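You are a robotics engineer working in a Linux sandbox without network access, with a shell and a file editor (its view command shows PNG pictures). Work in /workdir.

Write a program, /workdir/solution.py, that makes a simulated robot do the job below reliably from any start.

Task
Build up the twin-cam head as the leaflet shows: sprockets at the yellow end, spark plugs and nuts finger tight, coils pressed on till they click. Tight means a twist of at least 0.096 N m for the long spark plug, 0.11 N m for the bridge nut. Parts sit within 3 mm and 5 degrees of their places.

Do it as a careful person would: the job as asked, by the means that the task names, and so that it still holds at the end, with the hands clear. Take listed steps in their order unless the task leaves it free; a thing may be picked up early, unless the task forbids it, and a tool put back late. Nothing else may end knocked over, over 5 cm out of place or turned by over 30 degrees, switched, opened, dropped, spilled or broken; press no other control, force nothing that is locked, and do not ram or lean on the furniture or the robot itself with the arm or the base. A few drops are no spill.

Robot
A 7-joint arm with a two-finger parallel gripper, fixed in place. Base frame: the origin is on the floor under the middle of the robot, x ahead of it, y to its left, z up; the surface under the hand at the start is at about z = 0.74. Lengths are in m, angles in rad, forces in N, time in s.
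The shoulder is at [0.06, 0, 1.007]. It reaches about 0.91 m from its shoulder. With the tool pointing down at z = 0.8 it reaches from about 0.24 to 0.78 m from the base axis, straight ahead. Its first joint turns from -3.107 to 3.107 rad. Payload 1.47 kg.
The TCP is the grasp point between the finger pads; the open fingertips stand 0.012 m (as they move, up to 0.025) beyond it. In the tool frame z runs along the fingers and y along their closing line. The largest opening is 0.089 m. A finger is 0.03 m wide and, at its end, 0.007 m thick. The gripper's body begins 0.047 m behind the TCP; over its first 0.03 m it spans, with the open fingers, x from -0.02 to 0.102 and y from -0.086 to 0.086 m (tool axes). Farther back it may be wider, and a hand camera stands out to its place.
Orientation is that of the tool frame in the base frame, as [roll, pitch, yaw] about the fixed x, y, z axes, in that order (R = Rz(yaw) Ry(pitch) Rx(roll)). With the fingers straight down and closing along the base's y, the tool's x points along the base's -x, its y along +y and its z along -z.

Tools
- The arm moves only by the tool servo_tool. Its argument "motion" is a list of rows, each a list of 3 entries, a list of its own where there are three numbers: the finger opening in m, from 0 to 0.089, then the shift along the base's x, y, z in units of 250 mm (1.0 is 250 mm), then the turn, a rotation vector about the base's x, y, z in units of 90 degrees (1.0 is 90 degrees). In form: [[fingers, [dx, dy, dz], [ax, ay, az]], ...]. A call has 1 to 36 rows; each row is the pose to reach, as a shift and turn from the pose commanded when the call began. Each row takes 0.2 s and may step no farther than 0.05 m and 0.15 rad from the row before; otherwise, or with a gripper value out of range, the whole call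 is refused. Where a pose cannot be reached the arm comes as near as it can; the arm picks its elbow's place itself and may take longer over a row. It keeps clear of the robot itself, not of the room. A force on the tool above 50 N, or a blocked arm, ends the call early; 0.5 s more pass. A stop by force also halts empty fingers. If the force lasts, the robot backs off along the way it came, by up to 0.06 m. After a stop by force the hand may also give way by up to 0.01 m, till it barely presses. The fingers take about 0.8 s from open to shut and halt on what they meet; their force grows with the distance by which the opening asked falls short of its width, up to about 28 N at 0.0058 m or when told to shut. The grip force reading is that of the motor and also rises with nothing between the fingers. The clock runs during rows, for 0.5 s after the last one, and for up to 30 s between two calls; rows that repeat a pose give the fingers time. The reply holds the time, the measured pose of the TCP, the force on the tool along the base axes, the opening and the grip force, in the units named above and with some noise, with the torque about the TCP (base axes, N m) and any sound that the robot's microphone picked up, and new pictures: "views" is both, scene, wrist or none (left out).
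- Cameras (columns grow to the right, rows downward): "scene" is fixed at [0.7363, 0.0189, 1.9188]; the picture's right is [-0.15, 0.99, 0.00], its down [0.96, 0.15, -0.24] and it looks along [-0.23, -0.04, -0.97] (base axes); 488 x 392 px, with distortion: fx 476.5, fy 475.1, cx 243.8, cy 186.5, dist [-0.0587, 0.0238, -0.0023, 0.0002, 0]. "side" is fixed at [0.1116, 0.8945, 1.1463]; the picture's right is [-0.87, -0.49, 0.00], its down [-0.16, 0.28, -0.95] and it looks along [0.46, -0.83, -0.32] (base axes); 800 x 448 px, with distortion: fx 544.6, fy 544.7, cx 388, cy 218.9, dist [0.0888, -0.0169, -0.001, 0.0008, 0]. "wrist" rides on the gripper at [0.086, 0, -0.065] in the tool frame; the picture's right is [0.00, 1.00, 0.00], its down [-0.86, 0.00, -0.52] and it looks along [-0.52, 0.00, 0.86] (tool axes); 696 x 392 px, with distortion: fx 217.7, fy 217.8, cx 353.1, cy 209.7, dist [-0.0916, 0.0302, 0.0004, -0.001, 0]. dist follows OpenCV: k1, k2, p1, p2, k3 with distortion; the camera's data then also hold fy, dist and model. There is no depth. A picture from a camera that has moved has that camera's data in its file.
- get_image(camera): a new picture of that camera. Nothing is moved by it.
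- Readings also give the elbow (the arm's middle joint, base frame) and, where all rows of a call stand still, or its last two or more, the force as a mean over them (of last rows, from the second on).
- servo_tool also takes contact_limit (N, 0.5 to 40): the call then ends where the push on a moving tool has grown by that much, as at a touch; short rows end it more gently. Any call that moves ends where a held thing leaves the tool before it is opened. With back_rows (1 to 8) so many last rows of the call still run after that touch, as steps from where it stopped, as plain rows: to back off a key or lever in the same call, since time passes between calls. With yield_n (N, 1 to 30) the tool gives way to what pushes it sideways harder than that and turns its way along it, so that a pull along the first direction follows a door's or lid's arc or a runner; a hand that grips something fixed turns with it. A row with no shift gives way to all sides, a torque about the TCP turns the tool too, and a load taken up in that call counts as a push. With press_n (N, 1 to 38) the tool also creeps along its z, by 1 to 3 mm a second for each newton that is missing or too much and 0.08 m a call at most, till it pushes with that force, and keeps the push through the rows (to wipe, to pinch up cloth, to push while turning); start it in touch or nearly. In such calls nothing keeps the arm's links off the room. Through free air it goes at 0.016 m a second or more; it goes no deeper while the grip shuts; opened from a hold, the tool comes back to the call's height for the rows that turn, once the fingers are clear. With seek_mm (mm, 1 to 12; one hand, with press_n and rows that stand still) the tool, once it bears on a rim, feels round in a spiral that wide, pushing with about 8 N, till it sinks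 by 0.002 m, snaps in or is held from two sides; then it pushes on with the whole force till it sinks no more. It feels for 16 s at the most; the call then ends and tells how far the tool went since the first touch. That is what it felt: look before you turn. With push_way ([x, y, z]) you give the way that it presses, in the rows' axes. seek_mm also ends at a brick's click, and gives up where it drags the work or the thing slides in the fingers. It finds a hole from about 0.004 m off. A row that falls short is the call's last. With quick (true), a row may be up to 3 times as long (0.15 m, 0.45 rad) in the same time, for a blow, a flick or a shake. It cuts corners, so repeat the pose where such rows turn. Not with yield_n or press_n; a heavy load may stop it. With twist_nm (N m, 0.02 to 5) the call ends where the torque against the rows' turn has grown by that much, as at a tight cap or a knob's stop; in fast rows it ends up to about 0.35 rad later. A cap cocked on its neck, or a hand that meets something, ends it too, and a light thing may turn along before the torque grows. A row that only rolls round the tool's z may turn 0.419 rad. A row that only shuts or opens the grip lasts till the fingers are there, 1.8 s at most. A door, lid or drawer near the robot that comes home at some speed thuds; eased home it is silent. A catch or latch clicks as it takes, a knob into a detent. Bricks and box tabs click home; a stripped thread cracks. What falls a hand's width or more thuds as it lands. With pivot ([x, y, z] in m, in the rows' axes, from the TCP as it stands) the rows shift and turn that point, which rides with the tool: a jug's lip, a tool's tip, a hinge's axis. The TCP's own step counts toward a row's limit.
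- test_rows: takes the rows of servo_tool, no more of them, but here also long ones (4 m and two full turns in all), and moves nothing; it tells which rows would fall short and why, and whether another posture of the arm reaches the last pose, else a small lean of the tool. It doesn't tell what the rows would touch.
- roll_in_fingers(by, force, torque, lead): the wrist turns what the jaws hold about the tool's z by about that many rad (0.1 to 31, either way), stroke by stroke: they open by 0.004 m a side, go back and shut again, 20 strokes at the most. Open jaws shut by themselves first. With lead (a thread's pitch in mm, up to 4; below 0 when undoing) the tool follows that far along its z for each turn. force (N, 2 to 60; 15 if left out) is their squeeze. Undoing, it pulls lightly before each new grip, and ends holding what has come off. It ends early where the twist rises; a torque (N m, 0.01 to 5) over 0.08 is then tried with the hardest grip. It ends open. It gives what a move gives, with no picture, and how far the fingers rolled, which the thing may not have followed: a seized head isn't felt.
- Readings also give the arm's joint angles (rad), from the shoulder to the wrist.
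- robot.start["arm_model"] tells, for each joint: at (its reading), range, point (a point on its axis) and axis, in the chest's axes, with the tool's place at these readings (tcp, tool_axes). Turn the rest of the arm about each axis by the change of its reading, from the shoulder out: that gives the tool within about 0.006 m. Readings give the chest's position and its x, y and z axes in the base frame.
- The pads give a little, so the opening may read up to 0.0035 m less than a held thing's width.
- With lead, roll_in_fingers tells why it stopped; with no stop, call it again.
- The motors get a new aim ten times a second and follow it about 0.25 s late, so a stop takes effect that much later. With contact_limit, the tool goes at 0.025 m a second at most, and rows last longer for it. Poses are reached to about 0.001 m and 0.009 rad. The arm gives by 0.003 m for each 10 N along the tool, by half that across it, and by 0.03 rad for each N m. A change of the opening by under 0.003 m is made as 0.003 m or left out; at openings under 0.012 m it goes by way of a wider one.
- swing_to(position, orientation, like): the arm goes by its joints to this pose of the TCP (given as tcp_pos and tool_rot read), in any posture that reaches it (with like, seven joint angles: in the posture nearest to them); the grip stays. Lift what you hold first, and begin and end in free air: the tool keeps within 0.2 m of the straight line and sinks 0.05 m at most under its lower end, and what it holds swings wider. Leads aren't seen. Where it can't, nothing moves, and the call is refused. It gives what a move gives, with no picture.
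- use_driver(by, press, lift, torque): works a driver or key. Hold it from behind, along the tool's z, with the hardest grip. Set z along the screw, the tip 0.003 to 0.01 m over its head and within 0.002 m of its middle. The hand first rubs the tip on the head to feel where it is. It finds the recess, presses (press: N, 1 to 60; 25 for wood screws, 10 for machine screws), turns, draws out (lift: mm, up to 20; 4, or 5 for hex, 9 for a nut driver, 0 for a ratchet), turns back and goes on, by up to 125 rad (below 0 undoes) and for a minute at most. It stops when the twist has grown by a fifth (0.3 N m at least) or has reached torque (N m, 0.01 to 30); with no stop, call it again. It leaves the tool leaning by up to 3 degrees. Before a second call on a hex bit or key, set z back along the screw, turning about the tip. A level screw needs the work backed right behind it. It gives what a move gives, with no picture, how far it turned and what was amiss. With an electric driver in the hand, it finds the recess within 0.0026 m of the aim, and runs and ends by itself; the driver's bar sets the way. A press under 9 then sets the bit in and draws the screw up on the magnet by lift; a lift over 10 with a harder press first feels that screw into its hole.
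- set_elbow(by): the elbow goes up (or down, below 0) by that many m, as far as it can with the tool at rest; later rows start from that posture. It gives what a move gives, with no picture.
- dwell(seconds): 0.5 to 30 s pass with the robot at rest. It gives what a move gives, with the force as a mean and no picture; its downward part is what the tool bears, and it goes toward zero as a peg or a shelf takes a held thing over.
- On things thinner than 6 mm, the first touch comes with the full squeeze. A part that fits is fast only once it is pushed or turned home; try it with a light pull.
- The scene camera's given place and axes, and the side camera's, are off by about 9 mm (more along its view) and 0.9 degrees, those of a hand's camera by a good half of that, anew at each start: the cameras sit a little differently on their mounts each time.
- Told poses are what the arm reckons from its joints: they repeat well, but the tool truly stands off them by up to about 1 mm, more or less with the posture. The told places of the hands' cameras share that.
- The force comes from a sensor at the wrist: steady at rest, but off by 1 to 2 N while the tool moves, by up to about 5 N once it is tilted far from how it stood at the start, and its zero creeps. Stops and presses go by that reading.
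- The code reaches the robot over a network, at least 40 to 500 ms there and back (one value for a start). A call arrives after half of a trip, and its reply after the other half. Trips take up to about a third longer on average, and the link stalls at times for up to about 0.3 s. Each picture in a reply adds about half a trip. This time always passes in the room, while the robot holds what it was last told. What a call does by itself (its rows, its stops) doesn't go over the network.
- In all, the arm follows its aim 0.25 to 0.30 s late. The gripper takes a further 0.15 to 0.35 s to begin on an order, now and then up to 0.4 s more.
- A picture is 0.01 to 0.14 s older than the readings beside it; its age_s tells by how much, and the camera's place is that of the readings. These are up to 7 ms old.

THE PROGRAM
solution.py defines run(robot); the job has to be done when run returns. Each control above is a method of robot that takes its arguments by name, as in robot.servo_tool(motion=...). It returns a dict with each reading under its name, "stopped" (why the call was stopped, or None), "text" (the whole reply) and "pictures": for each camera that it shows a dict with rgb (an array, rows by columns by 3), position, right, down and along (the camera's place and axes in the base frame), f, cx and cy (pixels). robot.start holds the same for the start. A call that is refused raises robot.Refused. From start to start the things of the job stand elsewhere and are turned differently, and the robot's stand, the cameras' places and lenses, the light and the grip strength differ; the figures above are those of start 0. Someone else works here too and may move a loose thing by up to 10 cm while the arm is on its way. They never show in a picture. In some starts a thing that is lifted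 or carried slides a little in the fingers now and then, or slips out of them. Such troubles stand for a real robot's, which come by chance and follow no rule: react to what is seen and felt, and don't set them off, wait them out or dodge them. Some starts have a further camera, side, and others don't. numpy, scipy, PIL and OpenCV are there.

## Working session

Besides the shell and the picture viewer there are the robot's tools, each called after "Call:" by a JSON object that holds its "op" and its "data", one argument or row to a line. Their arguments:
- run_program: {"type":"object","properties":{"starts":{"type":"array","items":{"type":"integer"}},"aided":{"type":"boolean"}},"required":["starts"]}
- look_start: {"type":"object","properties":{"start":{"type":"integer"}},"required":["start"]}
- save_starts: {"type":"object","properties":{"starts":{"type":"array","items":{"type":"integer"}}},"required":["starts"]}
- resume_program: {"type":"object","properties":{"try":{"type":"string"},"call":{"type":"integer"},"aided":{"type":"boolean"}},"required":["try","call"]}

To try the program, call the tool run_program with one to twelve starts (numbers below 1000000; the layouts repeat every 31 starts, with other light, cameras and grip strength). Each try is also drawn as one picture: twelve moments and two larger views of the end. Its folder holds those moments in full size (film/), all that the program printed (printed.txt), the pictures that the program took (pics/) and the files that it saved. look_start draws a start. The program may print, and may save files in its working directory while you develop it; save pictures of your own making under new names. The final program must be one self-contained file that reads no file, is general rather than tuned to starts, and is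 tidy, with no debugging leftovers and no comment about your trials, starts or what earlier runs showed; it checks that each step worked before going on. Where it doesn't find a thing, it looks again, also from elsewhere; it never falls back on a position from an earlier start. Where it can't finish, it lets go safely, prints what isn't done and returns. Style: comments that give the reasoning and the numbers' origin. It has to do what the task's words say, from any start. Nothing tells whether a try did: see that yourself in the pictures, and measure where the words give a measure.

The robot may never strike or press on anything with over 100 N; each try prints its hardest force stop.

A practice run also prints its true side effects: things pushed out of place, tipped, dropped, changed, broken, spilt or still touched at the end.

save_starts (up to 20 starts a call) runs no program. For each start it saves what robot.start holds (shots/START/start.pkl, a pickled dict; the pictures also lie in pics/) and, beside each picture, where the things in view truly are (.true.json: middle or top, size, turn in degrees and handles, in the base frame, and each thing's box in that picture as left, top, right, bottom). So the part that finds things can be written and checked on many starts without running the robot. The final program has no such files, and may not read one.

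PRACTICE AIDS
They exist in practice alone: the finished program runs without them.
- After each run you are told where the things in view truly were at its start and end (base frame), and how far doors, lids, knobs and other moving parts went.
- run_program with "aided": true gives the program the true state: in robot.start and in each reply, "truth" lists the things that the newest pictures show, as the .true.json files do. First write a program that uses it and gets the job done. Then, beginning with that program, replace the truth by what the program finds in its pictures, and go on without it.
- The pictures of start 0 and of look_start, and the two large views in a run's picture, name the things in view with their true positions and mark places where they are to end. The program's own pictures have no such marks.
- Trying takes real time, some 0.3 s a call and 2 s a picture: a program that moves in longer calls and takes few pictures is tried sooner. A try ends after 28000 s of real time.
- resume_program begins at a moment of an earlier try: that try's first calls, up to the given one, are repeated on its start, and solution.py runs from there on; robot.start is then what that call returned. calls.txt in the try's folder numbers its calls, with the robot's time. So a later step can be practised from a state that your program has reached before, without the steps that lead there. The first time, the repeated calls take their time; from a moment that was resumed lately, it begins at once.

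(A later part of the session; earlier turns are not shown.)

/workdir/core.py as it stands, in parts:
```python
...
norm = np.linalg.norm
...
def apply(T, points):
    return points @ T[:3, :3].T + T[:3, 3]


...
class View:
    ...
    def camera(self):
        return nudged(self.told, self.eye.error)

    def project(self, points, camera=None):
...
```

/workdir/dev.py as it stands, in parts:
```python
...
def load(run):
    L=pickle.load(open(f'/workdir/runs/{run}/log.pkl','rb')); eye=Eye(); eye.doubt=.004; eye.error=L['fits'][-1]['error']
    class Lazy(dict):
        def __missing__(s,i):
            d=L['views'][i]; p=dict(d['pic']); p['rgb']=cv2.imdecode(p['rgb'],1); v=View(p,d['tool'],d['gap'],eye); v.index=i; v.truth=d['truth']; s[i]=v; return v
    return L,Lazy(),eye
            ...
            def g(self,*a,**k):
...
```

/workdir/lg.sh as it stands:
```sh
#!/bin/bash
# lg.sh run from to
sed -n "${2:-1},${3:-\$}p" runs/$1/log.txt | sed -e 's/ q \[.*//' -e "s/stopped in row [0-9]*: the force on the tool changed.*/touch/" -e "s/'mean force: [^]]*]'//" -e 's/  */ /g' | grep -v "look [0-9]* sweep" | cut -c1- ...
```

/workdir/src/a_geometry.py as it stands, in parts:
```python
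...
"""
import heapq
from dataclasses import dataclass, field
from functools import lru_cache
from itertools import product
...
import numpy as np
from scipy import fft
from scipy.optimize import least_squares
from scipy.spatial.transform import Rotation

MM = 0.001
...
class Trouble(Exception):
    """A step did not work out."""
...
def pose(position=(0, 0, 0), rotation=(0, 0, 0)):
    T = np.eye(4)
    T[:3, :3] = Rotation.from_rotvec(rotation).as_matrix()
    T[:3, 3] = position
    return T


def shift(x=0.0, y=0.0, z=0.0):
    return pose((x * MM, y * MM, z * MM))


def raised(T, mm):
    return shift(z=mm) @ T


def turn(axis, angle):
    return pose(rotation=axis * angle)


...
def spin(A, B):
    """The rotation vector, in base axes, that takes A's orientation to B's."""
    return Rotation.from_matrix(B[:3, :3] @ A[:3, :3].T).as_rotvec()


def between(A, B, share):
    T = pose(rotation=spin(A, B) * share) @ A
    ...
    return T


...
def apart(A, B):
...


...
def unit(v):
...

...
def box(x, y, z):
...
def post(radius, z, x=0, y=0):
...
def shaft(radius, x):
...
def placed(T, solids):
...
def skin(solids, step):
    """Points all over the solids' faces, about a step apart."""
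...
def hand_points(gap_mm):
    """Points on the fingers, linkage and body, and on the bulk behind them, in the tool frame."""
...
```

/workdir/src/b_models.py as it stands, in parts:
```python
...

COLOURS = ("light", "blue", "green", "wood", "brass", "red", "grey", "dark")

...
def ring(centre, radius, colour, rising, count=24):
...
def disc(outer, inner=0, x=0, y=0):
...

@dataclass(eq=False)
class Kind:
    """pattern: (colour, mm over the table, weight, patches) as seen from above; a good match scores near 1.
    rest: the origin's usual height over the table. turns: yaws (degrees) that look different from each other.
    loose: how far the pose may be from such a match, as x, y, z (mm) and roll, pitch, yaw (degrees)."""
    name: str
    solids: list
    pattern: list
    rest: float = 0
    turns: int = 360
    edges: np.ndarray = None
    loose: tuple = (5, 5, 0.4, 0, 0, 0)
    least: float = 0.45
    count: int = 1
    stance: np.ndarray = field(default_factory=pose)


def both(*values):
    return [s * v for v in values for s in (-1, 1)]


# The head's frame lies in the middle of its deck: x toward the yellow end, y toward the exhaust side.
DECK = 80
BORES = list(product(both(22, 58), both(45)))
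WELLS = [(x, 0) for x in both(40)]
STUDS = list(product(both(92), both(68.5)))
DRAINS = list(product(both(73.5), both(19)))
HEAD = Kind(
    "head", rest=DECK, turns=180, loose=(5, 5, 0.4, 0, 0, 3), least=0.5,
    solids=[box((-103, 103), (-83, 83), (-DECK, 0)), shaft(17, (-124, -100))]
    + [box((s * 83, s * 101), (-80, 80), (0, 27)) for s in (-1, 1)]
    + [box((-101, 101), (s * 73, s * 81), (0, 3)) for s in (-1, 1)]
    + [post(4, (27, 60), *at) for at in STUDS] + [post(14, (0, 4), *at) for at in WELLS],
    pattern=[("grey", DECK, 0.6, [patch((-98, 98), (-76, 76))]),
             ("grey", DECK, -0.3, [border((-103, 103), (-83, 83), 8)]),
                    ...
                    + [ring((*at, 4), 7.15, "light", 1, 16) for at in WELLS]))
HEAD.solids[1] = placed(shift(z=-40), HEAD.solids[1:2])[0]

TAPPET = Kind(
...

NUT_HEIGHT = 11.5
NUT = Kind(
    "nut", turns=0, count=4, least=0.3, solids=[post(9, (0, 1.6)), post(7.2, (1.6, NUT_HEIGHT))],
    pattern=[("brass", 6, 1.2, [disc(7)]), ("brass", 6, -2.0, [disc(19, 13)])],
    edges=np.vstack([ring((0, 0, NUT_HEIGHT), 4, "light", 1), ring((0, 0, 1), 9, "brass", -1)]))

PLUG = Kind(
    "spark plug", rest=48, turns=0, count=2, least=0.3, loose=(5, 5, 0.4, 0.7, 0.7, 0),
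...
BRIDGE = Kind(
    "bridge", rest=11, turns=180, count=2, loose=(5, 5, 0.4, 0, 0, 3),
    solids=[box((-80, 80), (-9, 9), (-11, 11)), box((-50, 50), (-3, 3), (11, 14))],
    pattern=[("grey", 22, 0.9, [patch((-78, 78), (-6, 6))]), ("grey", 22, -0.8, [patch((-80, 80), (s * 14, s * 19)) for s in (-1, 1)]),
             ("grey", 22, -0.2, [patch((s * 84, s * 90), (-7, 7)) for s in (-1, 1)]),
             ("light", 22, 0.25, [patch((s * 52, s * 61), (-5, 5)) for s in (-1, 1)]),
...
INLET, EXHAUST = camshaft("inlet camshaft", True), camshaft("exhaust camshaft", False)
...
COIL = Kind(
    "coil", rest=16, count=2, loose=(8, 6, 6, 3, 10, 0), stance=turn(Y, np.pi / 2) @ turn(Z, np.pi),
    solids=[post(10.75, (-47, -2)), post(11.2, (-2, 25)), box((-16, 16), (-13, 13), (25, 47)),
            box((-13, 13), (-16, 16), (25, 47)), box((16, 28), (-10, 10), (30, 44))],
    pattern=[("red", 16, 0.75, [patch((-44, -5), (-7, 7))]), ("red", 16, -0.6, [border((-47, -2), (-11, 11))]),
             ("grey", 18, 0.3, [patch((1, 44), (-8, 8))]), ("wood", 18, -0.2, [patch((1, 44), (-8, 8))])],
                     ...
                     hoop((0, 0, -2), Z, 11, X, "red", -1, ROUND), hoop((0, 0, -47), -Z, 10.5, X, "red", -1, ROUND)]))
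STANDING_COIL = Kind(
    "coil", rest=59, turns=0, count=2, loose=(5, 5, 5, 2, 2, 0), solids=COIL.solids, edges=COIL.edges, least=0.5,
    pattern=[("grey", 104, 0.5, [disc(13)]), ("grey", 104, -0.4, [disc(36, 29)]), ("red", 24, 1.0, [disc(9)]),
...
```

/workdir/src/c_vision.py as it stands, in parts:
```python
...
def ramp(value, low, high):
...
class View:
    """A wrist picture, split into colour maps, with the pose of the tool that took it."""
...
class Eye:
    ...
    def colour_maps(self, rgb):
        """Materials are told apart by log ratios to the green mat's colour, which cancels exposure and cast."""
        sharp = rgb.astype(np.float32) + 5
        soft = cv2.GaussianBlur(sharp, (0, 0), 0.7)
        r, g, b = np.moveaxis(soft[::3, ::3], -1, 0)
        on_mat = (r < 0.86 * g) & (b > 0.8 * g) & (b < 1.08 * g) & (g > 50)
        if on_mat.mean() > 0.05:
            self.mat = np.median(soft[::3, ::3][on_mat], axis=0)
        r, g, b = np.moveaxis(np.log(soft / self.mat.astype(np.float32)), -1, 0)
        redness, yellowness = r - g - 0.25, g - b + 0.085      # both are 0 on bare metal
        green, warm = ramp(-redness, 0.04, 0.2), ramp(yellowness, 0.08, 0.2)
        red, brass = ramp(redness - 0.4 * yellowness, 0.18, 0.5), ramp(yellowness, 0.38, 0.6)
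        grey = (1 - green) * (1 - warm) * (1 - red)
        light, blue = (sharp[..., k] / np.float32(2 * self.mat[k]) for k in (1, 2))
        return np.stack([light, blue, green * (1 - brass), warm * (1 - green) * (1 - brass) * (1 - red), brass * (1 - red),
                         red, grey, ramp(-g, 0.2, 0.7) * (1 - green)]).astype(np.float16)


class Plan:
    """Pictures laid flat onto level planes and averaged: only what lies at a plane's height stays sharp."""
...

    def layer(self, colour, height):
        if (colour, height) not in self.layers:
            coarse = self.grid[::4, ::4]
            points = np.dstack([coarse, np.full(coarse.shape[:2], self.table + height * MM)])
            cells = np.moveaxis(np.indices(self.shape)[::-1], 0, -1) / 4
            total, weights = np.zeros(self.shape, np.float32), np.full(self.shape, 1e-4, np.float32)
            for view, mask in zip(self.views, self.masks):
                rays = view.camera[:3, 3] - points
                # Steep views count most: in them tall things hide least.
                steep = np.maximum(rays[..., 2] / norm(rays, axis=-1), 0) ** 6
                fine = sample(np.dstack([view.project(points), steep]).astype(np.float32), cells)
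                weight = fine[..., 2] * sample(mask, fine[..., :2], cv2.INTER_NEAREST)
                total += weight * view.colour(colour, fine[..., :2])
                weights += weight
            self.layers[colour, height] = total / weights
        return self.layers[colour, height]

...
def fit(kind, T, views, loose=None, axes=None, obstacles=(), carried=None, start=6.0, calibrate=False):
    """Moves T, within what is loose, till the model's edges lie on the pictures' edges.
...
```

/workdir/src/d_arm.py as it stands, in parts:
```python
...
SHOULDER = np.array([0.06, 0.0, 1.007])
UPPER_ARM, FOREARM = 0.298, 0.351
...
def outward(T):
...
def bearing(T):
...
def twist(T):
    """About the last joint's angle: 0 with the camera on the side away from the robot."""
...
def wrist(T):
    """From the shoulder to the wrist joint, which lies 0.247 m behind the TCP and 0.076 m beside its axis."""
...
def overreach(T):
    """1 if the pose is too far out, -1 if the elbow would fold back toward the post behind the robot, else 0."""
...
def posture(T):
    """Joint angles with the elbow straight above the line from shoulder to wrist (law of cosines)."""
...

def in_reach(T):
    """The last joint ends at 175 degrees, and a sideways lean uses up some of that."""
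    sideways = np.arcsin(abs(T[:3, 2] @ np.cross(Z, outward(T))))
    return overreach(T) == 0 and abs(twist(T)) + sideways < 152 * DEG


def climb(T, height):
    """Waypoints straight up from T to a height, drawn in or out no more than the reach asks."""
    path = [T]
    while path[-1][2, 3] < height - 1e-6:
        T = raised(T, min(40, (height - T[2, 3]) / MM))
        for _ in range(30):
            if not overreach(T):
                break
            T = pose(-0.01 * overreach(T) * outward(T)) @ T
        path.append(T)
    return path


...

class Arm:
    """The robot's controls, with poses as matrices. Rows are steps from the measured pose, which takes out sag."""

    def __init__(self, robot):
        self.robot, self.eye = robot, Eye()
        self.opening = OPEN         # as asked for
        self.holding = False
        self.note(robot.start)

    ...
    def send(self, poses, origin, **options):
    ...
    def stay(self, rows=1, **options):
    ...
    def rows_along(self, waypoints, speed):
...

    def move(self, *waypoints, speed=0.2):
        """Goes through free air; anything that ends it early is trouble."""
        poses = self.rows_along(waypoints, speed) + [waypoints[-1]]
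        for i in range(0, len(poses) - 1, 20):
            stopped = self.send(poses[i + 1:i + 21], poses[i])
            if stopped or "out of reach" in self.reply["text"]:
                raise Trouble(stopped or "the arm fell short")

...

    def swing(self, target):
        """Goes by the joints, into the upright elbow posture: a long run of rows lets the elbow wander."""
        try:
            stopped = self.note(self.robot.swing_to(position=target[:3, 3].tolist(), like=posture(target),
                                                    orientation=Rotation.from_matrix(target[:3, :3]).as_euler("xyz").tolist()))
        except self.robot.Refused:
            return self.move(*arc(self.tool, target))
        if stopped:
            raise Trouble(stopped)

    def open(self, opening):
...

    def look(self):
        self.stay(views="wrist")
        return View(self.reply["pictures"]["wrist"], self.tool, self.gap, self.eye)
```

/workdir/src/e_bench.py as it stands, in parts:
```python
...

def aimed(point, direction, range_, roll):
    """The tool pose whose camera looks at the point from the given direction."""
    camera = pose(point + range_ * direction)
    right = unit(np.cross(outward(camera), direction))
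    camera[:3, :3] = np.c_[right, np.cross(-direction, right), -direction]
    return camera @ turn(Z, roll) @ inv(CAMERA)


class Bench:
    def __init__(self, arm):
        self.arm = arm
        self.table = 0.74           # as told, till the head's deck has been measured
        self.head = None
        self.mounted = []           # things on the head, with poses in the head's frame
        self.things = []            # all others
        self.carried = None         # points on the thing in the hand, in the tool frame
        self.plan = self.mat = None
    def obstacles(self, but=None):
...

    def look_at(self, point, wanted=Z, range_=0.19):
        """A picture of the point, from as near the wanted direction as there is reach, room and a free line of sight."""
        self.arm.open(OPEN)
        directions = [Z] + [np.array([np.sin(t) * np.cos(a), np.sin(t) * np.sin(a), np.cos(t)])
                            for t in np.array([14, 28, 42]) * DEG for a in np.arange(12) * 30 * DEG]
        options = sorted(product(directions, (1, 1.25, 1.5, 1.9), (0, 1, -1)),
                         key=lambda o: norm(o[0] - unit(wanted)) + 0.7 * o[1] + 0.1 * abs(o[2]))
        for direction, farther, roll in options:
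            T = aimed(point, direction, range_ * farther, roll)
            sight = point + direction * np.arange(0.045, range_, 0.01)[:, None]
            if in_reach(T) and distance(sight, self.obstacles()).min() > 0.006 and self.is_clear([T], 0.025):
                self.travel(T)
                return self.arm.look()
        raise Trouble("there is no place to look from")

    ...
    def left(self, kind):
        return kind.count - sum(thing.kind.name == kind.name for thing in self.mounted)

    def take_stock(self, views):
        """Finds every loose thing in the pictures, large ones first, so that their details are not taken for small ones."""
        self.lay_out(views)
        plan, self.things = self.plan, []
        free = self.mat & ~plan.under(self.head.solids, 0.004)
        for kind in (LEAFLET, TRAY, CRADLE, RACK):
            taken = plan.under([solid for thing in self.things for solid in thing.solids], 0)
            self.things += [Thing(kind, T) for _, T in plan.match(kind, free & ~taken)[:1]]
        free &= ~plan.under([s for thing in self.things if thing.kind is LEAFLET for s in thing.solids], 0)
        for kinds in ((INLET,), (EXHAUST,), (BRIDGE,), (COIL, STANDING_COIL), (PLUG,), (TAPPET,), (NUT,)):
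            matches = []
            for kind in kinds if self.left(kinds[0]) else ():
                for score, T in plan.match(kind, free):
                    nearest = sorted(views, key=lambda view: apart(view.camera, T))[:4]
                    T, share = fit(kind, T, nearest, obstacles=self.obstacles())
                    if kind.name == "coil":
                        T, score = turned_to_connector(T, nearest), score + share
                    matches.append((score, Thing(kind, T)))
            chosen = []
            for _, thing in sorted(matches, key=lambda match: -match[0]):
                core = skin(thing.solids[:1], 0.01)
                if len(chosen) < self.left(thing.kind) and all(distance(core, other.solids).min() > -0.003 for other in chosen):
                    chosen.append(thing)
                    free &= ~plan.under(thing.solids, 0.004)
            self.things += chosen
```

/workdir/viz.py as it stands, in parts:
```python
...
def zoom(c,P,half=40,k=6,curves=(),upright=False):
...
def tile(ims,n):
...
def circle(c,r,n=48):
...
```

```bash
cd /workdir && ./lg.sh 014_start0 420 506 | grep -v " look .*look_at\|fit [0-9]* take" | cut -c1-170
```

```text
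>> mount nut [-0.092 -0.0685 0.0574] 1192
 fit 222 refit nut [119] [0.3624 0.2013 0.7408] d [ 1.3 -0.1 -0. ] [0. 0. 0.] share 0.44
>> take nut [0.3624 0.2013 0.7408] z[ 0. -0. -1.] twist 4 mounts True 1201
 look 120 take 1205 [0.3629 0.2014 0.8311]
 shut [0.3625 0.2014 0.7704] gap 0.0148 F [-0.4, -0.3, -0.4] T [0.05, -0.07, 0.0] []
 look 121 insert 1222 [0.5012 0.0412 0.9342]
 fit 225 locate_head head [121] [ 0.57 -0.0512 0.8214] d [-0.3 -0.9 0.1] [ 0. 0. -0.2] share 0.75
 fit 226 check_grip nut [121] [0.5012 0.0413 0.9043] d [-0.1 -0. 0.1] [-0. 1.3 0. ] share 1.0
 stop feel 1227 [0.5014, 0.0418, 0.9081] F [-0.7, -0.2, 0.1] g 0.0132 touch
 insert [0.5014 0.0418 0.9081] gap 0.0132 F [-0.7, -0.2, 0.1] T [0.07, -0.12, 0.0] []
 stop g 1382 [0.5011, 0.0424, 0.9017] F [-0.1, -0.4, -0.4] g 0.0212 the twist at the wrist rose to the torque asked for [, 'fingers rolled: 3.438', 'strokes: 4']
 screw [0.5011 0.0424 0.9017] gap 0.0212 F [-0.1, -0.4, -0.4] T [0.07, -0.03, 0.0] 37.472 [, 'fingers rolled: 3.438', 'strokes: 4']
 look 122 mount 1384 [0.5004 0.0422 0.9717]
 fit 227 mount nut [122] [0.5015 0.0409 0.8695] d [-0.1 0.1 -1.5] [ 0. 0. -0.] share 0.49
 real 253
>> mount nut [-0.092 0.0685 0.0574] 1384
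 fit 228 refit nut [123] [0.4251 0.2915 0.7408] d [-0.7 1.3 -0. ] [0. 0. 0.] share 0.5
>> take nut [0.4251 0.2915 0.7408] z[ 0. -0. -1.] twist -6 mounts True 1392
 look 124 take 1397 [0.4256 0.2915 0.8309]
 shut [0.425 0.2917 0.7707] gap 0.0148 F [-0.1, -0.1, -0.1] T [0.05, -0.03, 0.0] []
 look 125 insert 1413 [0.6378 0.0427 0.9339]
 fit 231 locate_head head [125] [ 0.57 -0.0511 0.8216] d [-0. 0.1 0.1] [ 0. 0. -0.2] share 0.91
 fit 232 check_grip nut [125] [0.6377 0.0428 0.904 ] d [-0.2 0.1 0.1] [0. 1.9 0. ] share 1.0
 stop feel 1418 [0.6389, 0.0413, 0.9088] F [0.0, 0.0, -0.1] g 0.0132 touch
 insert [0.6389 0.0413 0.9088] gap 0.0132 F [0.0, 0.0, -0.1] T [0.06, 0.01, 0.0] []
 stop g 1572 [0.6387, 0.0418, 0.9014] F [-0.1, -0.2, -0.7] g 0.0212 the twist at the wrist rose to the torque asked for [, 'fingers rolled: 3.613', 'strokes: 4']
 screw [0.6387 0.0418 0.9014] gap 0.0212 F [-0.1, -0.2, -0.7] T [0.05, -0.02, 0.0] 37.821 [, 'fingers rolled: 3.613', 'strokes: 4']
 look 126 mount 1574 [0.6383 0.0418 0.9714]
 fit 233 mount nut [126] [0.6388 0.0407 0.8694] d [ 0. 0. -1.6] [0. 0. 0.] share 0.51
 real 263
>> mount nut [ 0.092 -0.0685 0.0574] 1574
 fit 234 refit nut [127] [0.347 0.4029 0.7408] d [-0.3 -1.4 -0.1] [0. 0. 0.] share 0.52
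>> take nut [0.347 0.4029 0.7408] z[ 0. -0. -1.] twist -5 mounts True 1583
 look 128 take 1588 [0.346 0.4036 0.8305]
 shut [0.3472 0.4028 0.7707] gap 0.0128 F [0.2, -0.1, -0.4] T [0.03, 0.02, 0.0] []
 look 129 insert 1605 [ 0.5005 -0.1435 0.9338]
 fit 237 locate_head head [129] [ 0.5697 -0.0503 0.8216] d [-0.3 0.8 -0. ] [0. 0. 0.] share 0.79
 fit 238 check_grip nut [129] [ 0.5011 -0.144 0.9021] d [ 0.6 -0.5 -1.7] [0.1 0.1 0. ] share 0.92
 stop feel 1609 [0.5004, -0.1421, 0.9101] F [-0.1, 0.1, -0.1] g 0.0128 touch
 insert [ 0.5004 -0.1421 0.9101] gap 0.0128 F [-0.1, 0.1, -0.1] T [0.05, 0.04, 0.0] []
 stop g 1956 [0.5007, -0.1423, 0.9027] F [0.2, 0.0, -0.8] g 0.0212 the twist at the wrist rose to the torque asked for [, 'fingers rolled: 0.192', 'strokes: 2']
 screw [ 0.5007 -0.1423 0.9027] gap 0.0212 F [0.2, 0.0, -0.8] T [0.01, 0.03, 0.01] 37.88399999999999 [, 'fingers rolled: 0.192', 'strokes: 2']
 look 130 mount 1958 [ 0.5002 -0.1424 0.9729]
 fit 239 mount nut [130] [ 0.5007 -0.1422 0.8687] d [-0.1 -0.1 -2.3] [0. 0. 0.] share 0.59
 real 610
>> mount nut [0.092 0.0685 0.0574] 1958
 fit 240 refit nut [131] [0.5114 0.3231 0.7408] d [-0.3 1.2 -0. ] [0. 0. 0.] share 0.5
>> take nut [0.5114 0.3231 0.7408] z[ 0. -0. -1.] twist 6 mounts True 1967
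 look 132 take 1972 [0.5113 0.3232 0.831 ]
 shut [0.5116 0.3232 0.7704] gap 0.0144 F [0.1, 0.0, -0.5] T [0.04, 0.03, 0.01] []
 stop travel 1986 [0.6458, -0.0137, 1.0312] F [0.9, -3.4, -0.4] g 0.0 the held thing left the tool; the commanded pose is now the measured one ['heard: thud, thud, thud']
!! TROUBLE mount it slipped out of the fingers
>> recover 1986
 leaflet [0.772 0.037 0.7408] 0
 tray [0.639 0.2485 0.7408] 90
 cradle [ 0.654 -0.311 0.7408] 90
 rack [ 0.4435 -0.3005 0.7408] 79
 coil [ 0.3619 -0.3201 0.7529] -82
 coil [ 0.423 -0.4459 0.7624] 118
 nut [0.6933 0.0474 0.7408] 0
>> mount nut [0.092 0.0685 0.0574] 2017
 fit 251 refit nut [143] [0.6914 0.0418 0.7408] d [-2. -5.5 -0. ] [0. 0. 0.] share 0.23
!! TROUBLE mount the nut does not look as expected
>> recover 2032
```

```bash
cd /workdir && cat > t5.py <<'EOF'
from dev import *
import viz
L,V,eye=load('014_start0')
ims=[]
for i,P in ((83,(.461,.369,.76)),(95,(.526,.2676,.76)),(96,(.526,.2676,.76)),(143,(.692,.044,.745)),(131,(.5114,.3231,.745)),(132,(.5114,.3231,.745))):
    ims.append(viz.zoom(V[i],np.array(P),half=40,k=5))
    print(i,[ (t['centre'],t['tilt']) for t in V[i].truth if norm(np.array(t['centre'])-P)<.03])
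cv2.imwrite('v/a.png',viz.tile(ims,3))
for i in range(85,95): print(i,L['views'][i]['time'],[ (t['centre'],t['tilt']) for t in V[i].truth if 'tappet' in t['name'] and t['centre'][2]<.8])
EOF
python t5.py
```

```text
83 [([0.462, 0.369, 0.753], 0)]
95 [([0.526, 0.268, 0.753], 180)]
96 [([0.526, 0.268, 0.753], 180)]
143 []
131 []
132 []
85 937.6 [([0.526, 0.268, 0.753], 180)]
86 941.1 [([0.526, 0.268, 0.753], 180)]
87 944.8 [([0.526, 0.268, 0.753], 180)]
88 948.5 [([0.526, 0.268, 0.753], 180)]
89 950.7 [([0.526, 0.268, 0.753], 180)]
90 953.2 [([0.526, 0.268, 0.753], 180)]
91 956.2 [([0.526, 0.268, 0.753], 180)]
92 959.2 [([0.526, 0.268, 0.753], 180)]
93 962.2 [([0.526, 0.268, 0.753], 180)]
94 965.3 [([0.526, 0.268, 0.753], 180)]
```

View /workdir/v/a.png

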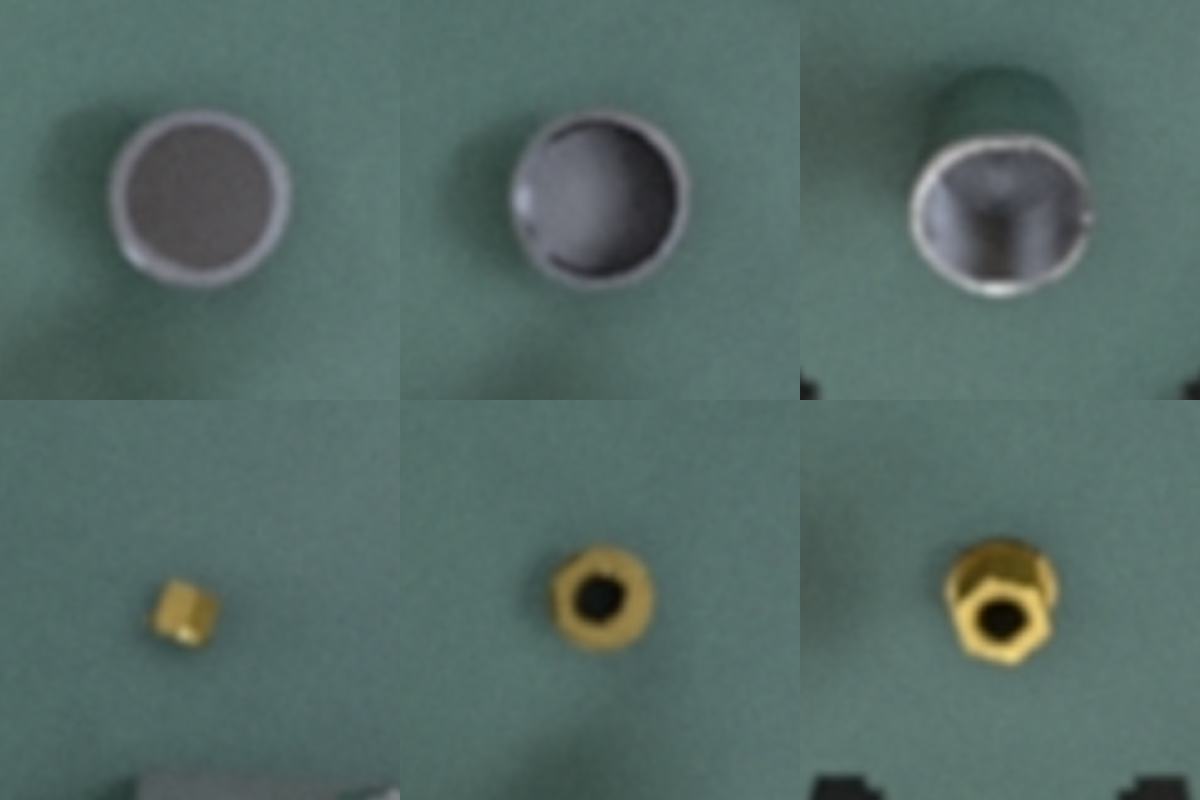

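```bash
cd /workdir && cat > t5.py <<'EOF'
from dev import *
import viz
L,V,eye=load('014_start0')
ims=[]
P=np.array((.6925,.046,.7465))
for i in (143,154,135,140,139,134):
    ims.append(viz.zoom(V[i],P,half=20,k=10)); print(i,V[i].camera[:3,3]-P)
for i,Q in ((121,None),(125,None),(129,None)):
    ims.append(viz.zoom(V[i],apply(V[i].tool,np.array([0,0,.025])),half=40,k=5))
cv2.imwrite('v/a.png',viz.tile(ims,3))
EOF
python t5.py
```

```text
143 [0.0001 0.0001 0.2649]
154 [-0.0008 -0.0024  0.2641]
135 [-0.0536 -0.0459  0.4039]
140 [-0.1532 -0.0457  0.4035]
139 [-0.2178  0.1931  0.4037]
134 [-0.1213 -0.3179  0.4036]
```

View /workdir/v/a.png

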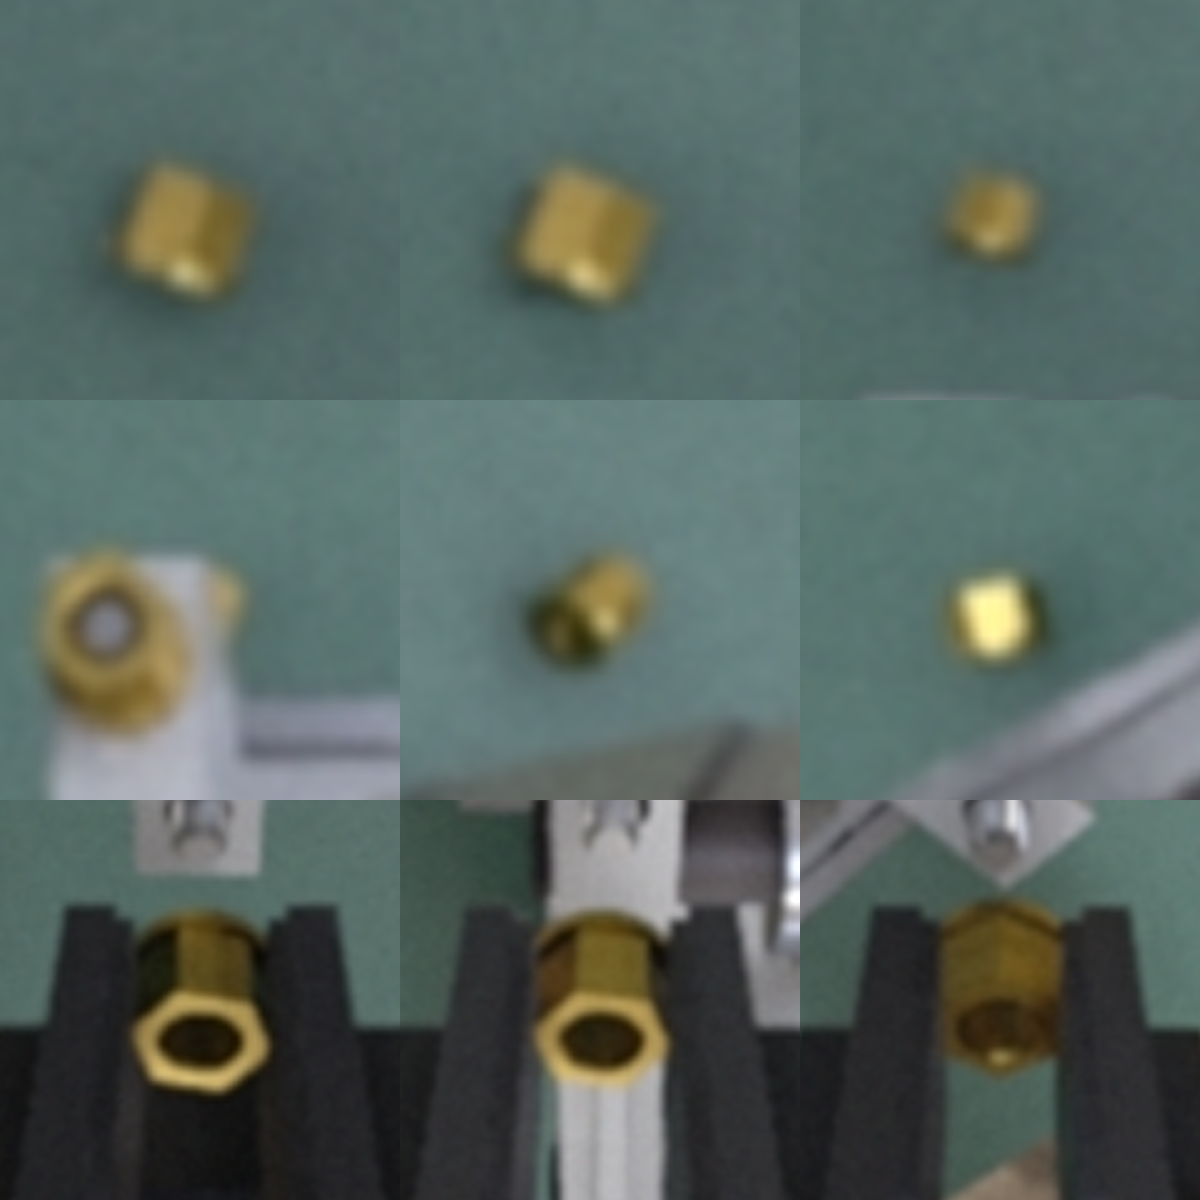

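```bash
cd /workdir && cat > t5.py <<'EOF'
from dev import *
import viz
L,V,eye=load('014_start0')
ims=[]
for a,b,P in ((119,120,(.3624,.2013)),(123,124,(.4251,.2915)),(127,128,(.347,.4029)),(131,132,(.5114,.3231))):
    # hole centre in both views -> triangulate
    rays=[]
    for i in (a,b):
        v=V[i]; uv=v.project(np.array([*P,.7523])); g=v.maps[0].astype(np.float32)
        y,x=np.mgrid[-7:8,-7:8]; u0=np.rint(uv).astype(int)
        for _ in range(3):
            w=g[u0[1]+y,u0[0]+x]; m=np.clip(.25-w,0,None)*(x*x+y*y<42); c=u0+np.array([(m*x).sum(),(m*y).sum()])/m.sum(); u0=np.rint(c).astype(int)
        rays.append((v,c))
    r=least_squares(lambda p:np.concatenate([v.project(p)-c for v,c in rays]),[*P,.7523],x_scale=.001); print(r.x,r.fun)
    C=r.x
    for i in (a,b):
        cur=[viz.circle(C,.004,24),viz.circle([*C[:2],.7415],.0085,40),viz.circle(C,.0075,12)]
        ims.append(viz.zoom(V[i],C-[0,0,.004],half=20,k=8,curves=cur))
cv2.imwrite('v/a.png',viz.tile(ims,4))
EOF
python t5.py
```

```text
[0.3628 0.2014 0.7516] [-0.2982 -0.0212  0.2974  0.0027]
[0.4253 0.2913 0.7513] [-0.0155  0.0022  0.0155 -0.0004]
[0.3473 0.4028 0.751 ] [ 0.2096 -0.0238 -0.2095  0.0026]
[0.5116 0.3231 0.7512] [ 0.1046  0.0097 -0.104   0.0013]
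```

View /workdir/v/a.png

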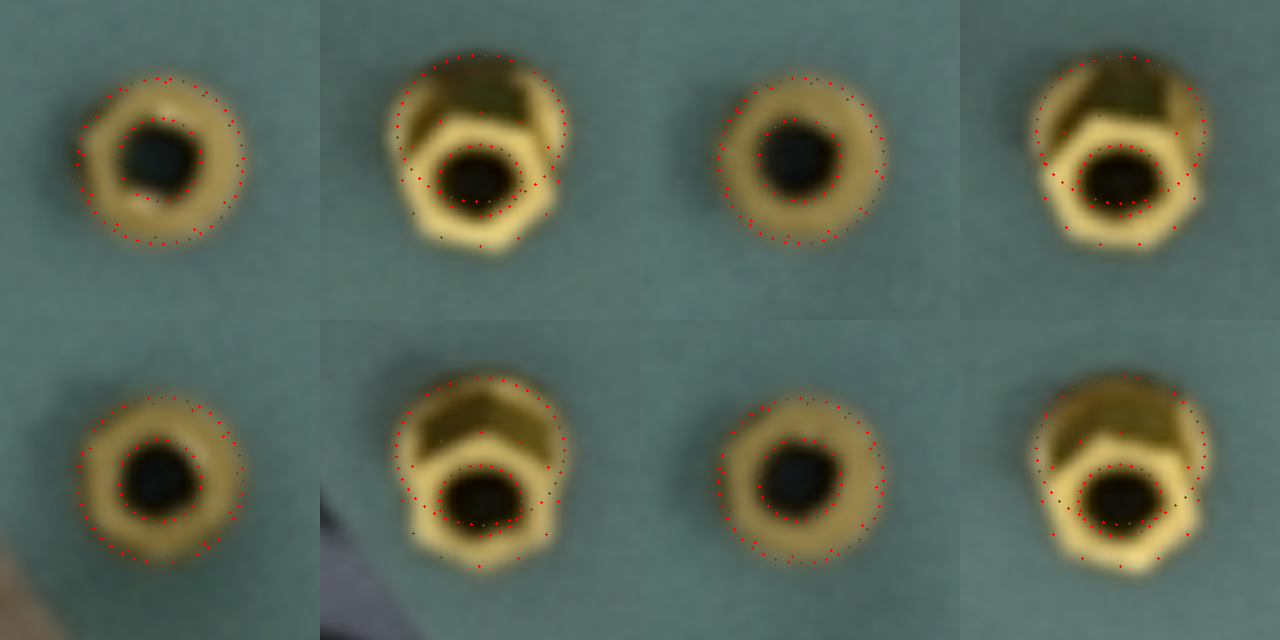

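```bash
cd /workdir && python - <<'EOF'
p='src/a_geometry.py'; s=open(p).read()
s=s.replace("import heapq\nfrom dataclasses import dataclass, field\n","import heapq\nfrom dataclasses import dataclass, field, replace\n")
s=s.replace("from scipy import fft\n","from scipy import fft, ndimage, sparse\n").replace("from scipy.spatial.transform","from scipy.sparse.csgraph import dijkstra\nfrom scipy.spatial.transform")
open(p,'w').write(s)

p='src/b_models.py'; s=open(p).read()
s=s.replace('COLOURS = ("light", "blue", "green"','COLOURS = ("light", "blue", "yellow", "green"')
old=s[s.index("@dataclass(eq=False)\nclass Kind"):s.index("def both(")]
new='''@dataclass(eq=False)
class Kind:
    """How a thing looks while it lies one way up.

    pattern: (colour, mm over its support, weight, patches) as seen from above; a good match scores near 1.
    rest, stance: the origin's height over the support, and the orientation at yaw 0.
    turns: yaws (degrees) that look different from each other.
    loose: how far the pose may be from a match, as x, y, z (mm) and roll, pitch, yaw (degrees) in level axes."""
    name: str
    solids: list
    pattern: list
    rest: float = 0
    stance: np.ndarray = field(default_factory=pose)
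    turns: int = 360
    edges: np.ndarray = None
    loose: tuple = (5, 5, 0.4, 0, 0, 0)
    least: float = 0.45
    count: int = 1
    part: "Kind" = None
    looks: list = field(default_factory=list)

    def __post_init__(self):
        self.part = self.part or self
        self.looks.append(self)

    def other_way_up(self, **changes):
        return replace(self, **changes)


ON_ITS_SIDE, UPSIDE_DOWN = turn(Y, np.pi / 2), turn(X, np.pi)


'''
s=s.replace(old,new)
s=s.replace("solids=[box((-103, 103), (-83, 83), (-DECK, 0)), shaft(17, (-124, -100))]","solids=[box((-103, 103), (-83, 83), (-DECK, 0))] + placed(shift(z=-40), [shaft(17, (-124, -100))])")
s=s.replace("HEAD.solids[1] = placed(shift(z=-40), HEAD.solids[1:2])[0]\n","")
old=s[s.index("NUT_HEIGHT = 11.5"):s.index("PLUG = Kind(")]
new='''NUT = Kind(
    "nut", rest=6, turns=0, count=4, least=0.3, solids=[post(9, (-6, -5)), post(7.2, (-5, 6))],
    pattern=[("brass", 6, 1.2, [disc(7)]), ("brass", 6, -2.0, [disc(19, 13)])],
    edges=np.vstack([ring((0, 0, 6), 4, "yellow", 1), ring((0, 0, -5.2), 9, "yellow", -1)]))

'''
s=s.replace(old,new)
s=s.replace('"coil", rest=16, count=2, loose=(8, 6, 6, 3, 10, 0), stance=turn(Y, np.pi / 2) @ turn(Z, np.pi),','"coil", rest=16, count=2, loose=(6, 6, 8, 0, 10, 3), stance=ON_ITS_SIDE @ turn(Z, np.pi),')
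s=s.replace('''STANDING_COIL = Kind(
    "coil", rest=59, turns=0, count=2, loose=(5, 5, 5, 2, 2, 0), solids=COIL.solids, edges=COIL.edges, least=0.5,''','''STANDING_COIL = COIL.other_way_up(
    rest=59, stance=pose(), turns=0, loose=(5, 5, 5, 2, 2, 0), least=0.5,''')
s+='''

@dataclass(eq=False)
class Thing:
    kind: Kind
    pose: np.ndarray

    @property
    def part(self):
        return self.kind.part

    @property
    def solids(self):
        return placed(self.pose, self.kind.solids)

    @property
    def axis(self):
        return self.pose[:3, 0 if self.part in (INLET, EXHAUST, BRIDGE) else 2]

    @property
    def stands(self):
        return abs(self.axis[2]) > 0.75

    @property
    def level(self):
        """Its frame, turned so that z points about up and, where it lies, x along it."""
        if self.part is BRIDGE:
            return max((self.pose @ turn(X, k * np.pi / 2) for k in range(4)), key=lambda T: T[2, 2])
        if self.stands:
            return self.pose @ turn(X, np.pi * (self.axis[2] < 0))
        T, side = self.pose.copy(), unit(np.cross(Z, self.axis))
        T[:3, :3] = np.c_[self.axis, side, np.cross(self.axis, side)]
        return T
'''
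open(p,'w').write(s)

p='src/c_vision.py'; s=open(p).read()
s=s.replace('''        light, blue = (sharp[..., k] / np.float32(2 * self.mat[k]) for k in (1, 2))
        return np.stack([light, blue, green * (1 - brass), warm * (1 - green) * (1 - brass) * (1 - red), brass * (1 - red),
                         red, grey, ramp(-g, 0.2, 0.7) * (1 - green)]).astype(np.float16)''','''        ruddy, light, blue = np.moveaxis(sharp / (2 * self.mat).astype(np.float32), -1, 0)
        wood, dark = warm * (1 - green) * (1 - brass) * (1 - red), ramp(-g, 0.2, 0.7) * (1 - green)
        maps = [light, blue, 0.8 * ruddy - blue, green * (1 - brass), wood, brass * (1 - red), red, grey, dark]
        return np.stack(maps).astype(np.float16)''')
open(p,'w').write(s)

p='src/d_arm.py'; s=open(p).read()
s=s.replace('''def in_reach(T):''','''def arm_points(T):
    """Points along the underside of the wrist joint and the forearm, which come low when the hand leans outward."""
    second = posture(T)[1] + 0.177
    elbow = UPPER_ARM * (np.sin(second) * outward(T) + np.cos(second) * Z)
    beside = np.cross(Z, outward(T))
    return np.vstack([SHOULDER + np.linspace(wrist(T), elbow, 8) + offset
                      for offset in (-0.055 * Z, 0.07 * beside - 0.03 * Z, -0.07 * beside - 0.03 * Z)])


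def in_reach(T):''')
old=s[s.index("    def move(self"):s.index("    def swing(self")]
new='''    def move(self, *waypoints, speed=0.2, look=False):
        """Goes through free air; anything that ends it early is trouble. May return a picture from the end."""
        poses = self.rows_along(waypoints, speed) + [waypoints[-1]]
        for i in range(0, len(poses) - 1, 22):
            views = "wrist" if look and i + 23 >= len(poses) else "none"
            stopped = self.send(poses[i + 1:i + 23], poses[i], views=views)
            if stopped or "out of reach" in self.reply["text"]:
                raise Trouble(stopped or "the arm fell short")
        return self.view() if look else None

    def settle(self, target):
        """Goes to the pose and takes out what the arm misses it by."""
        for _ in range(3):
            if apart(self.tool, target) < 0.0003 and norm(spin(self.tool, target)) < 0.004:
                break
            self.move(target, speed=0.08)

    def feel(self, *waypoints, force=5):
        """Creeps along the waypoints; tells whether it touched something on the way."""
        poses = self.rows_along(waypoints, 0.025)
        return bool(self.send(poses[:0:-(1 + len(poses) // 36)][::-1], self.tool, contact_limit=force))

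'''
s=s.replace(old,new)
s=s.replace('''    def look(self):
        self.stay(views="wrist")
        return View(self.reply["pictures"]["wrist"], self.tool, self.gap, self.eye)''','''    def view(self):
        return View(self.reply["pictures"]["wrist"], self.tool, self.gap, self.eye)

    def look(self):
        self.stay(views="wrist")
        return self.view()''')
open(p,'w').write(s)

p='src/e_bench.py'; s=open(p).read()
old=s[s.index("@dataclass(eq=False)\nclass Thing"):s.index("def aimed(")]
s=s.replace(old,'')
s=s.replace('''    def look_at(self''','''    def relief(self):
        """How high (m over the table) things stand on each cell of the plan."""
        points = skin(self.obstacles(), 0.003)
        tops = np.zeros(self.plan.shape, np.float32)
        np.maximum.at(tops, self.plan.cells(points), points[:, 2] - self.table)
        return tops

    def route(self, start, goal, tops):
        """The way over the table along which a fall does least harm: over open mat, and onto the head from its nearest side."""
        step = 6
        radius = norm(self.plan.grid - SHOULDER[:2], axis=-1)
        risk = (1 + 100 * widened(tops, 0.025) + 30 * np.maximum(widened(tops, 0.11) - 0.07, 0)
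                + 20 * widened(np.float32(~self.mat), 0.06) + 10 * ((radius < 0.3) | (radius > 0.68)))[::step, ::step]
        index = np.arange(risk.size).reshape(risk.shape)
        pairs = [(index[1:], index[:-1], 1), (index[:, 1:], index[:, :-1], 1),
                 (index[1:, 1:], index[:-1, :-1], 2 ** 0.5), (index[1:, :-1], index[:-1, 1:], 2 ** 0.5)]
        a, b, length = np.hstack([np.broadcast_arrays(a.ravel(), b.ravel(), length) for a, b, length in pairs])
        a, b = a.astype(int), b.astype(int)
        graph = sparse.csr_matrix((length * (risk.flat[a] + risk.flat[b]), (a, b)), (risk.size, risk.size))
        first, last = index[tuple(cells // step for cells in self.plan.cells(np.array([start, goal])))]
        toward_goal = dijkstra(graph, directed=False, indices=last, return_predecessors=True)[1]
        nodes = [first]
        while nodes[-1] != last:
            nodes.append(toward_goal[nodes[-1]])
        corners = ndimage.gaussian_filter1d(self.plan.grid[::step, ::step].reshape(-1, 2)[nodes], 1.5, axis=0, mode="nearest")
        return np.vstack([start[:2], corners[2:-2], goal[:2]])

    def carry(self, target):
        """Takes the held thing to the pose just over whatever is beneath, so that it has not far to fall if it slips.

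        Returns a picture from there."""
        arm, tops = self.arm, self.relief()
        start, centre = arm.tool, self.carried.mean(0)
        corners = self.route(apply(start, centre), apply(target, centre), tops)
        run = np.r_[0, np.cumsum(norm(np.diff(corners, axis=0), axis=1))] + 1e-9 * np.arange(len(corners))
        turning = abs(twist(target) - twist(start)) + norm(spin(*map(untwisted, (start, target))))
        shares = np.linspace(0, 1, int(max(run[-1] / 0.028, turning / 0.1)) + 2)
        tops, points = widened(tops, 0.012), np.vstack([*hand_points(round(arm.gap / MM)), self.carried])
        path, heights = [], []
        for share in shares:
            x, y = (np.interp(share * run[-1], run, corners[:, k]) for k in (0, 1))
            T = blend(start, target, share, np.arctan2(y - SHOULDER[1], x - SHOULDER[0]))
            T[:3, 3] += (x, y, self.table) - apply(T, centre)
            at = apply(T, points)
            path.append(T)
            heights.append(np.max(tops[self.plan.cells(at)] + self.table - at[:, 2]) + T[2, 3] + 0.014)
        heights[0], heights[-1] = max(heights[0], start[2, 3]), max(heights[-1], target[2, 3])
        # The arm cuts corners, so each rise is kept for a step longer and left by a slope.
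        reach = np.abs(shares[:, None] - shares) * (len(shares) - 1)
        heights = np.max(heights - 0.045 * np.maximum(reach - 1, 0), axis=1)
        path = [within_reach(raised(T, (height - T[2, 3]) / MM)) for T, height in zip(path, heights)]
        arm.move(*climb(start, heights[0]), speed=0.15)
        return arm.move(*path, target, look=True)

    def look_at(self''')
s=s.replace('''class Bench:''','''def widened(cells, radius):
    size = 2 * round(radius / Plan.CELL) + 1
    return cv2.dilate(cells, cv2.getStructuringElement(cv2.MORPH_ELLIPSE, (size, size)))


class Bench:''')
s=s.replace("thing.kind.name == kind.name for thing in self.mounted","thing.part is kind.part for thing in self.mounted")
s=s.replace('T, share = fit(kind, T, nearest, obstacles=self.obstacles())','T, share = fit(kind, T, nearest, axes=Thing(kind, T).level, obstacles=self.obstacles())')
s=s.replace('if kind.name == "coil":','if kind.part is COIL:')
open(p,'w').write(s)

p='src/c_vision.py'; s=open(p).read()
s=s.replace('''    def layer(self, colour''','''    def cells(self, points):
        cells = np.rint((points[..., :2] - self.low) / self.CELL).astype(int)
        return tuple(np.moveaxis(np.clip(cells, 0, np.array(self.shape) - 1), -1, 0))

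    def layer(self, colour''')
open(p,'w').write(s)

p='src/d_arm.py'; s=open(p).read()
old=s[s.index("def climb("):s.index("class Arm:")]
new='''def within_reach(T):
    """The pose, drawn in or out no more than the reach asks."""
    for _ in range(60):
        if not overreach(T):
            break
        T = pose(-0.005 * overreach(T) * outward(T)) @ T
    return T


def climb(T, height):
    """Waypoints from T up to a height, as straight as the reach allows."""
    path = [T]
    while path[-1][2, 3] < height - 1e-6:
        path.append(within_reach(raised(path[-1], min(40, (height - path[-1][2, 3]) / MM))))
    return path


def about_base(angle):
    return pose(SHOULDER) @ turn(Z, angle) @ pose(-SHOULDER)


def untwisted(T):
    """The pose with the first and the last joint at 0."""
    return about_base(-bearing(T)) @ T @ turn(Z, -twist(T))


def blend(A, B, share, first_joint):
    """A pose between A and B as the joints pass it, which is never across the last joint's end."""
    return (about_base(first_joint) @ between(untwisted(A), untwisted(B), share)
            @ turn(Z, twist(A) + share * (twist(B) - twist(A))))


def arc(A, B):
    """Waypoints from A to B, round the base."""
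    steps = apart(A, B) / 0.035, abs(twist(B) - twist(A)) / 0.25, norm(spin(untwisted(A), untwisted(B))) / 0.12
    return [blend(A, B, s, bearing(A) + s * (bearing(B) - bearing(A))) for s in np.linspace(0, 1, int(max(steps)) + 2)[1:]]


'''
s=s.replace(old,new)
open(p,'w').write(s)
EOF
python - <<'EOF'
import cv2,numpy as np,time
a=np.random.rand(560,900).astype(np.float32); t=time.time(); cv2.dilate(a,cv2.getStructuringElement(cv2.MORPH_ELLIPSE,(111,111))); print(time.time()-t)
EOF
```

```text
0.2179851531982422
```

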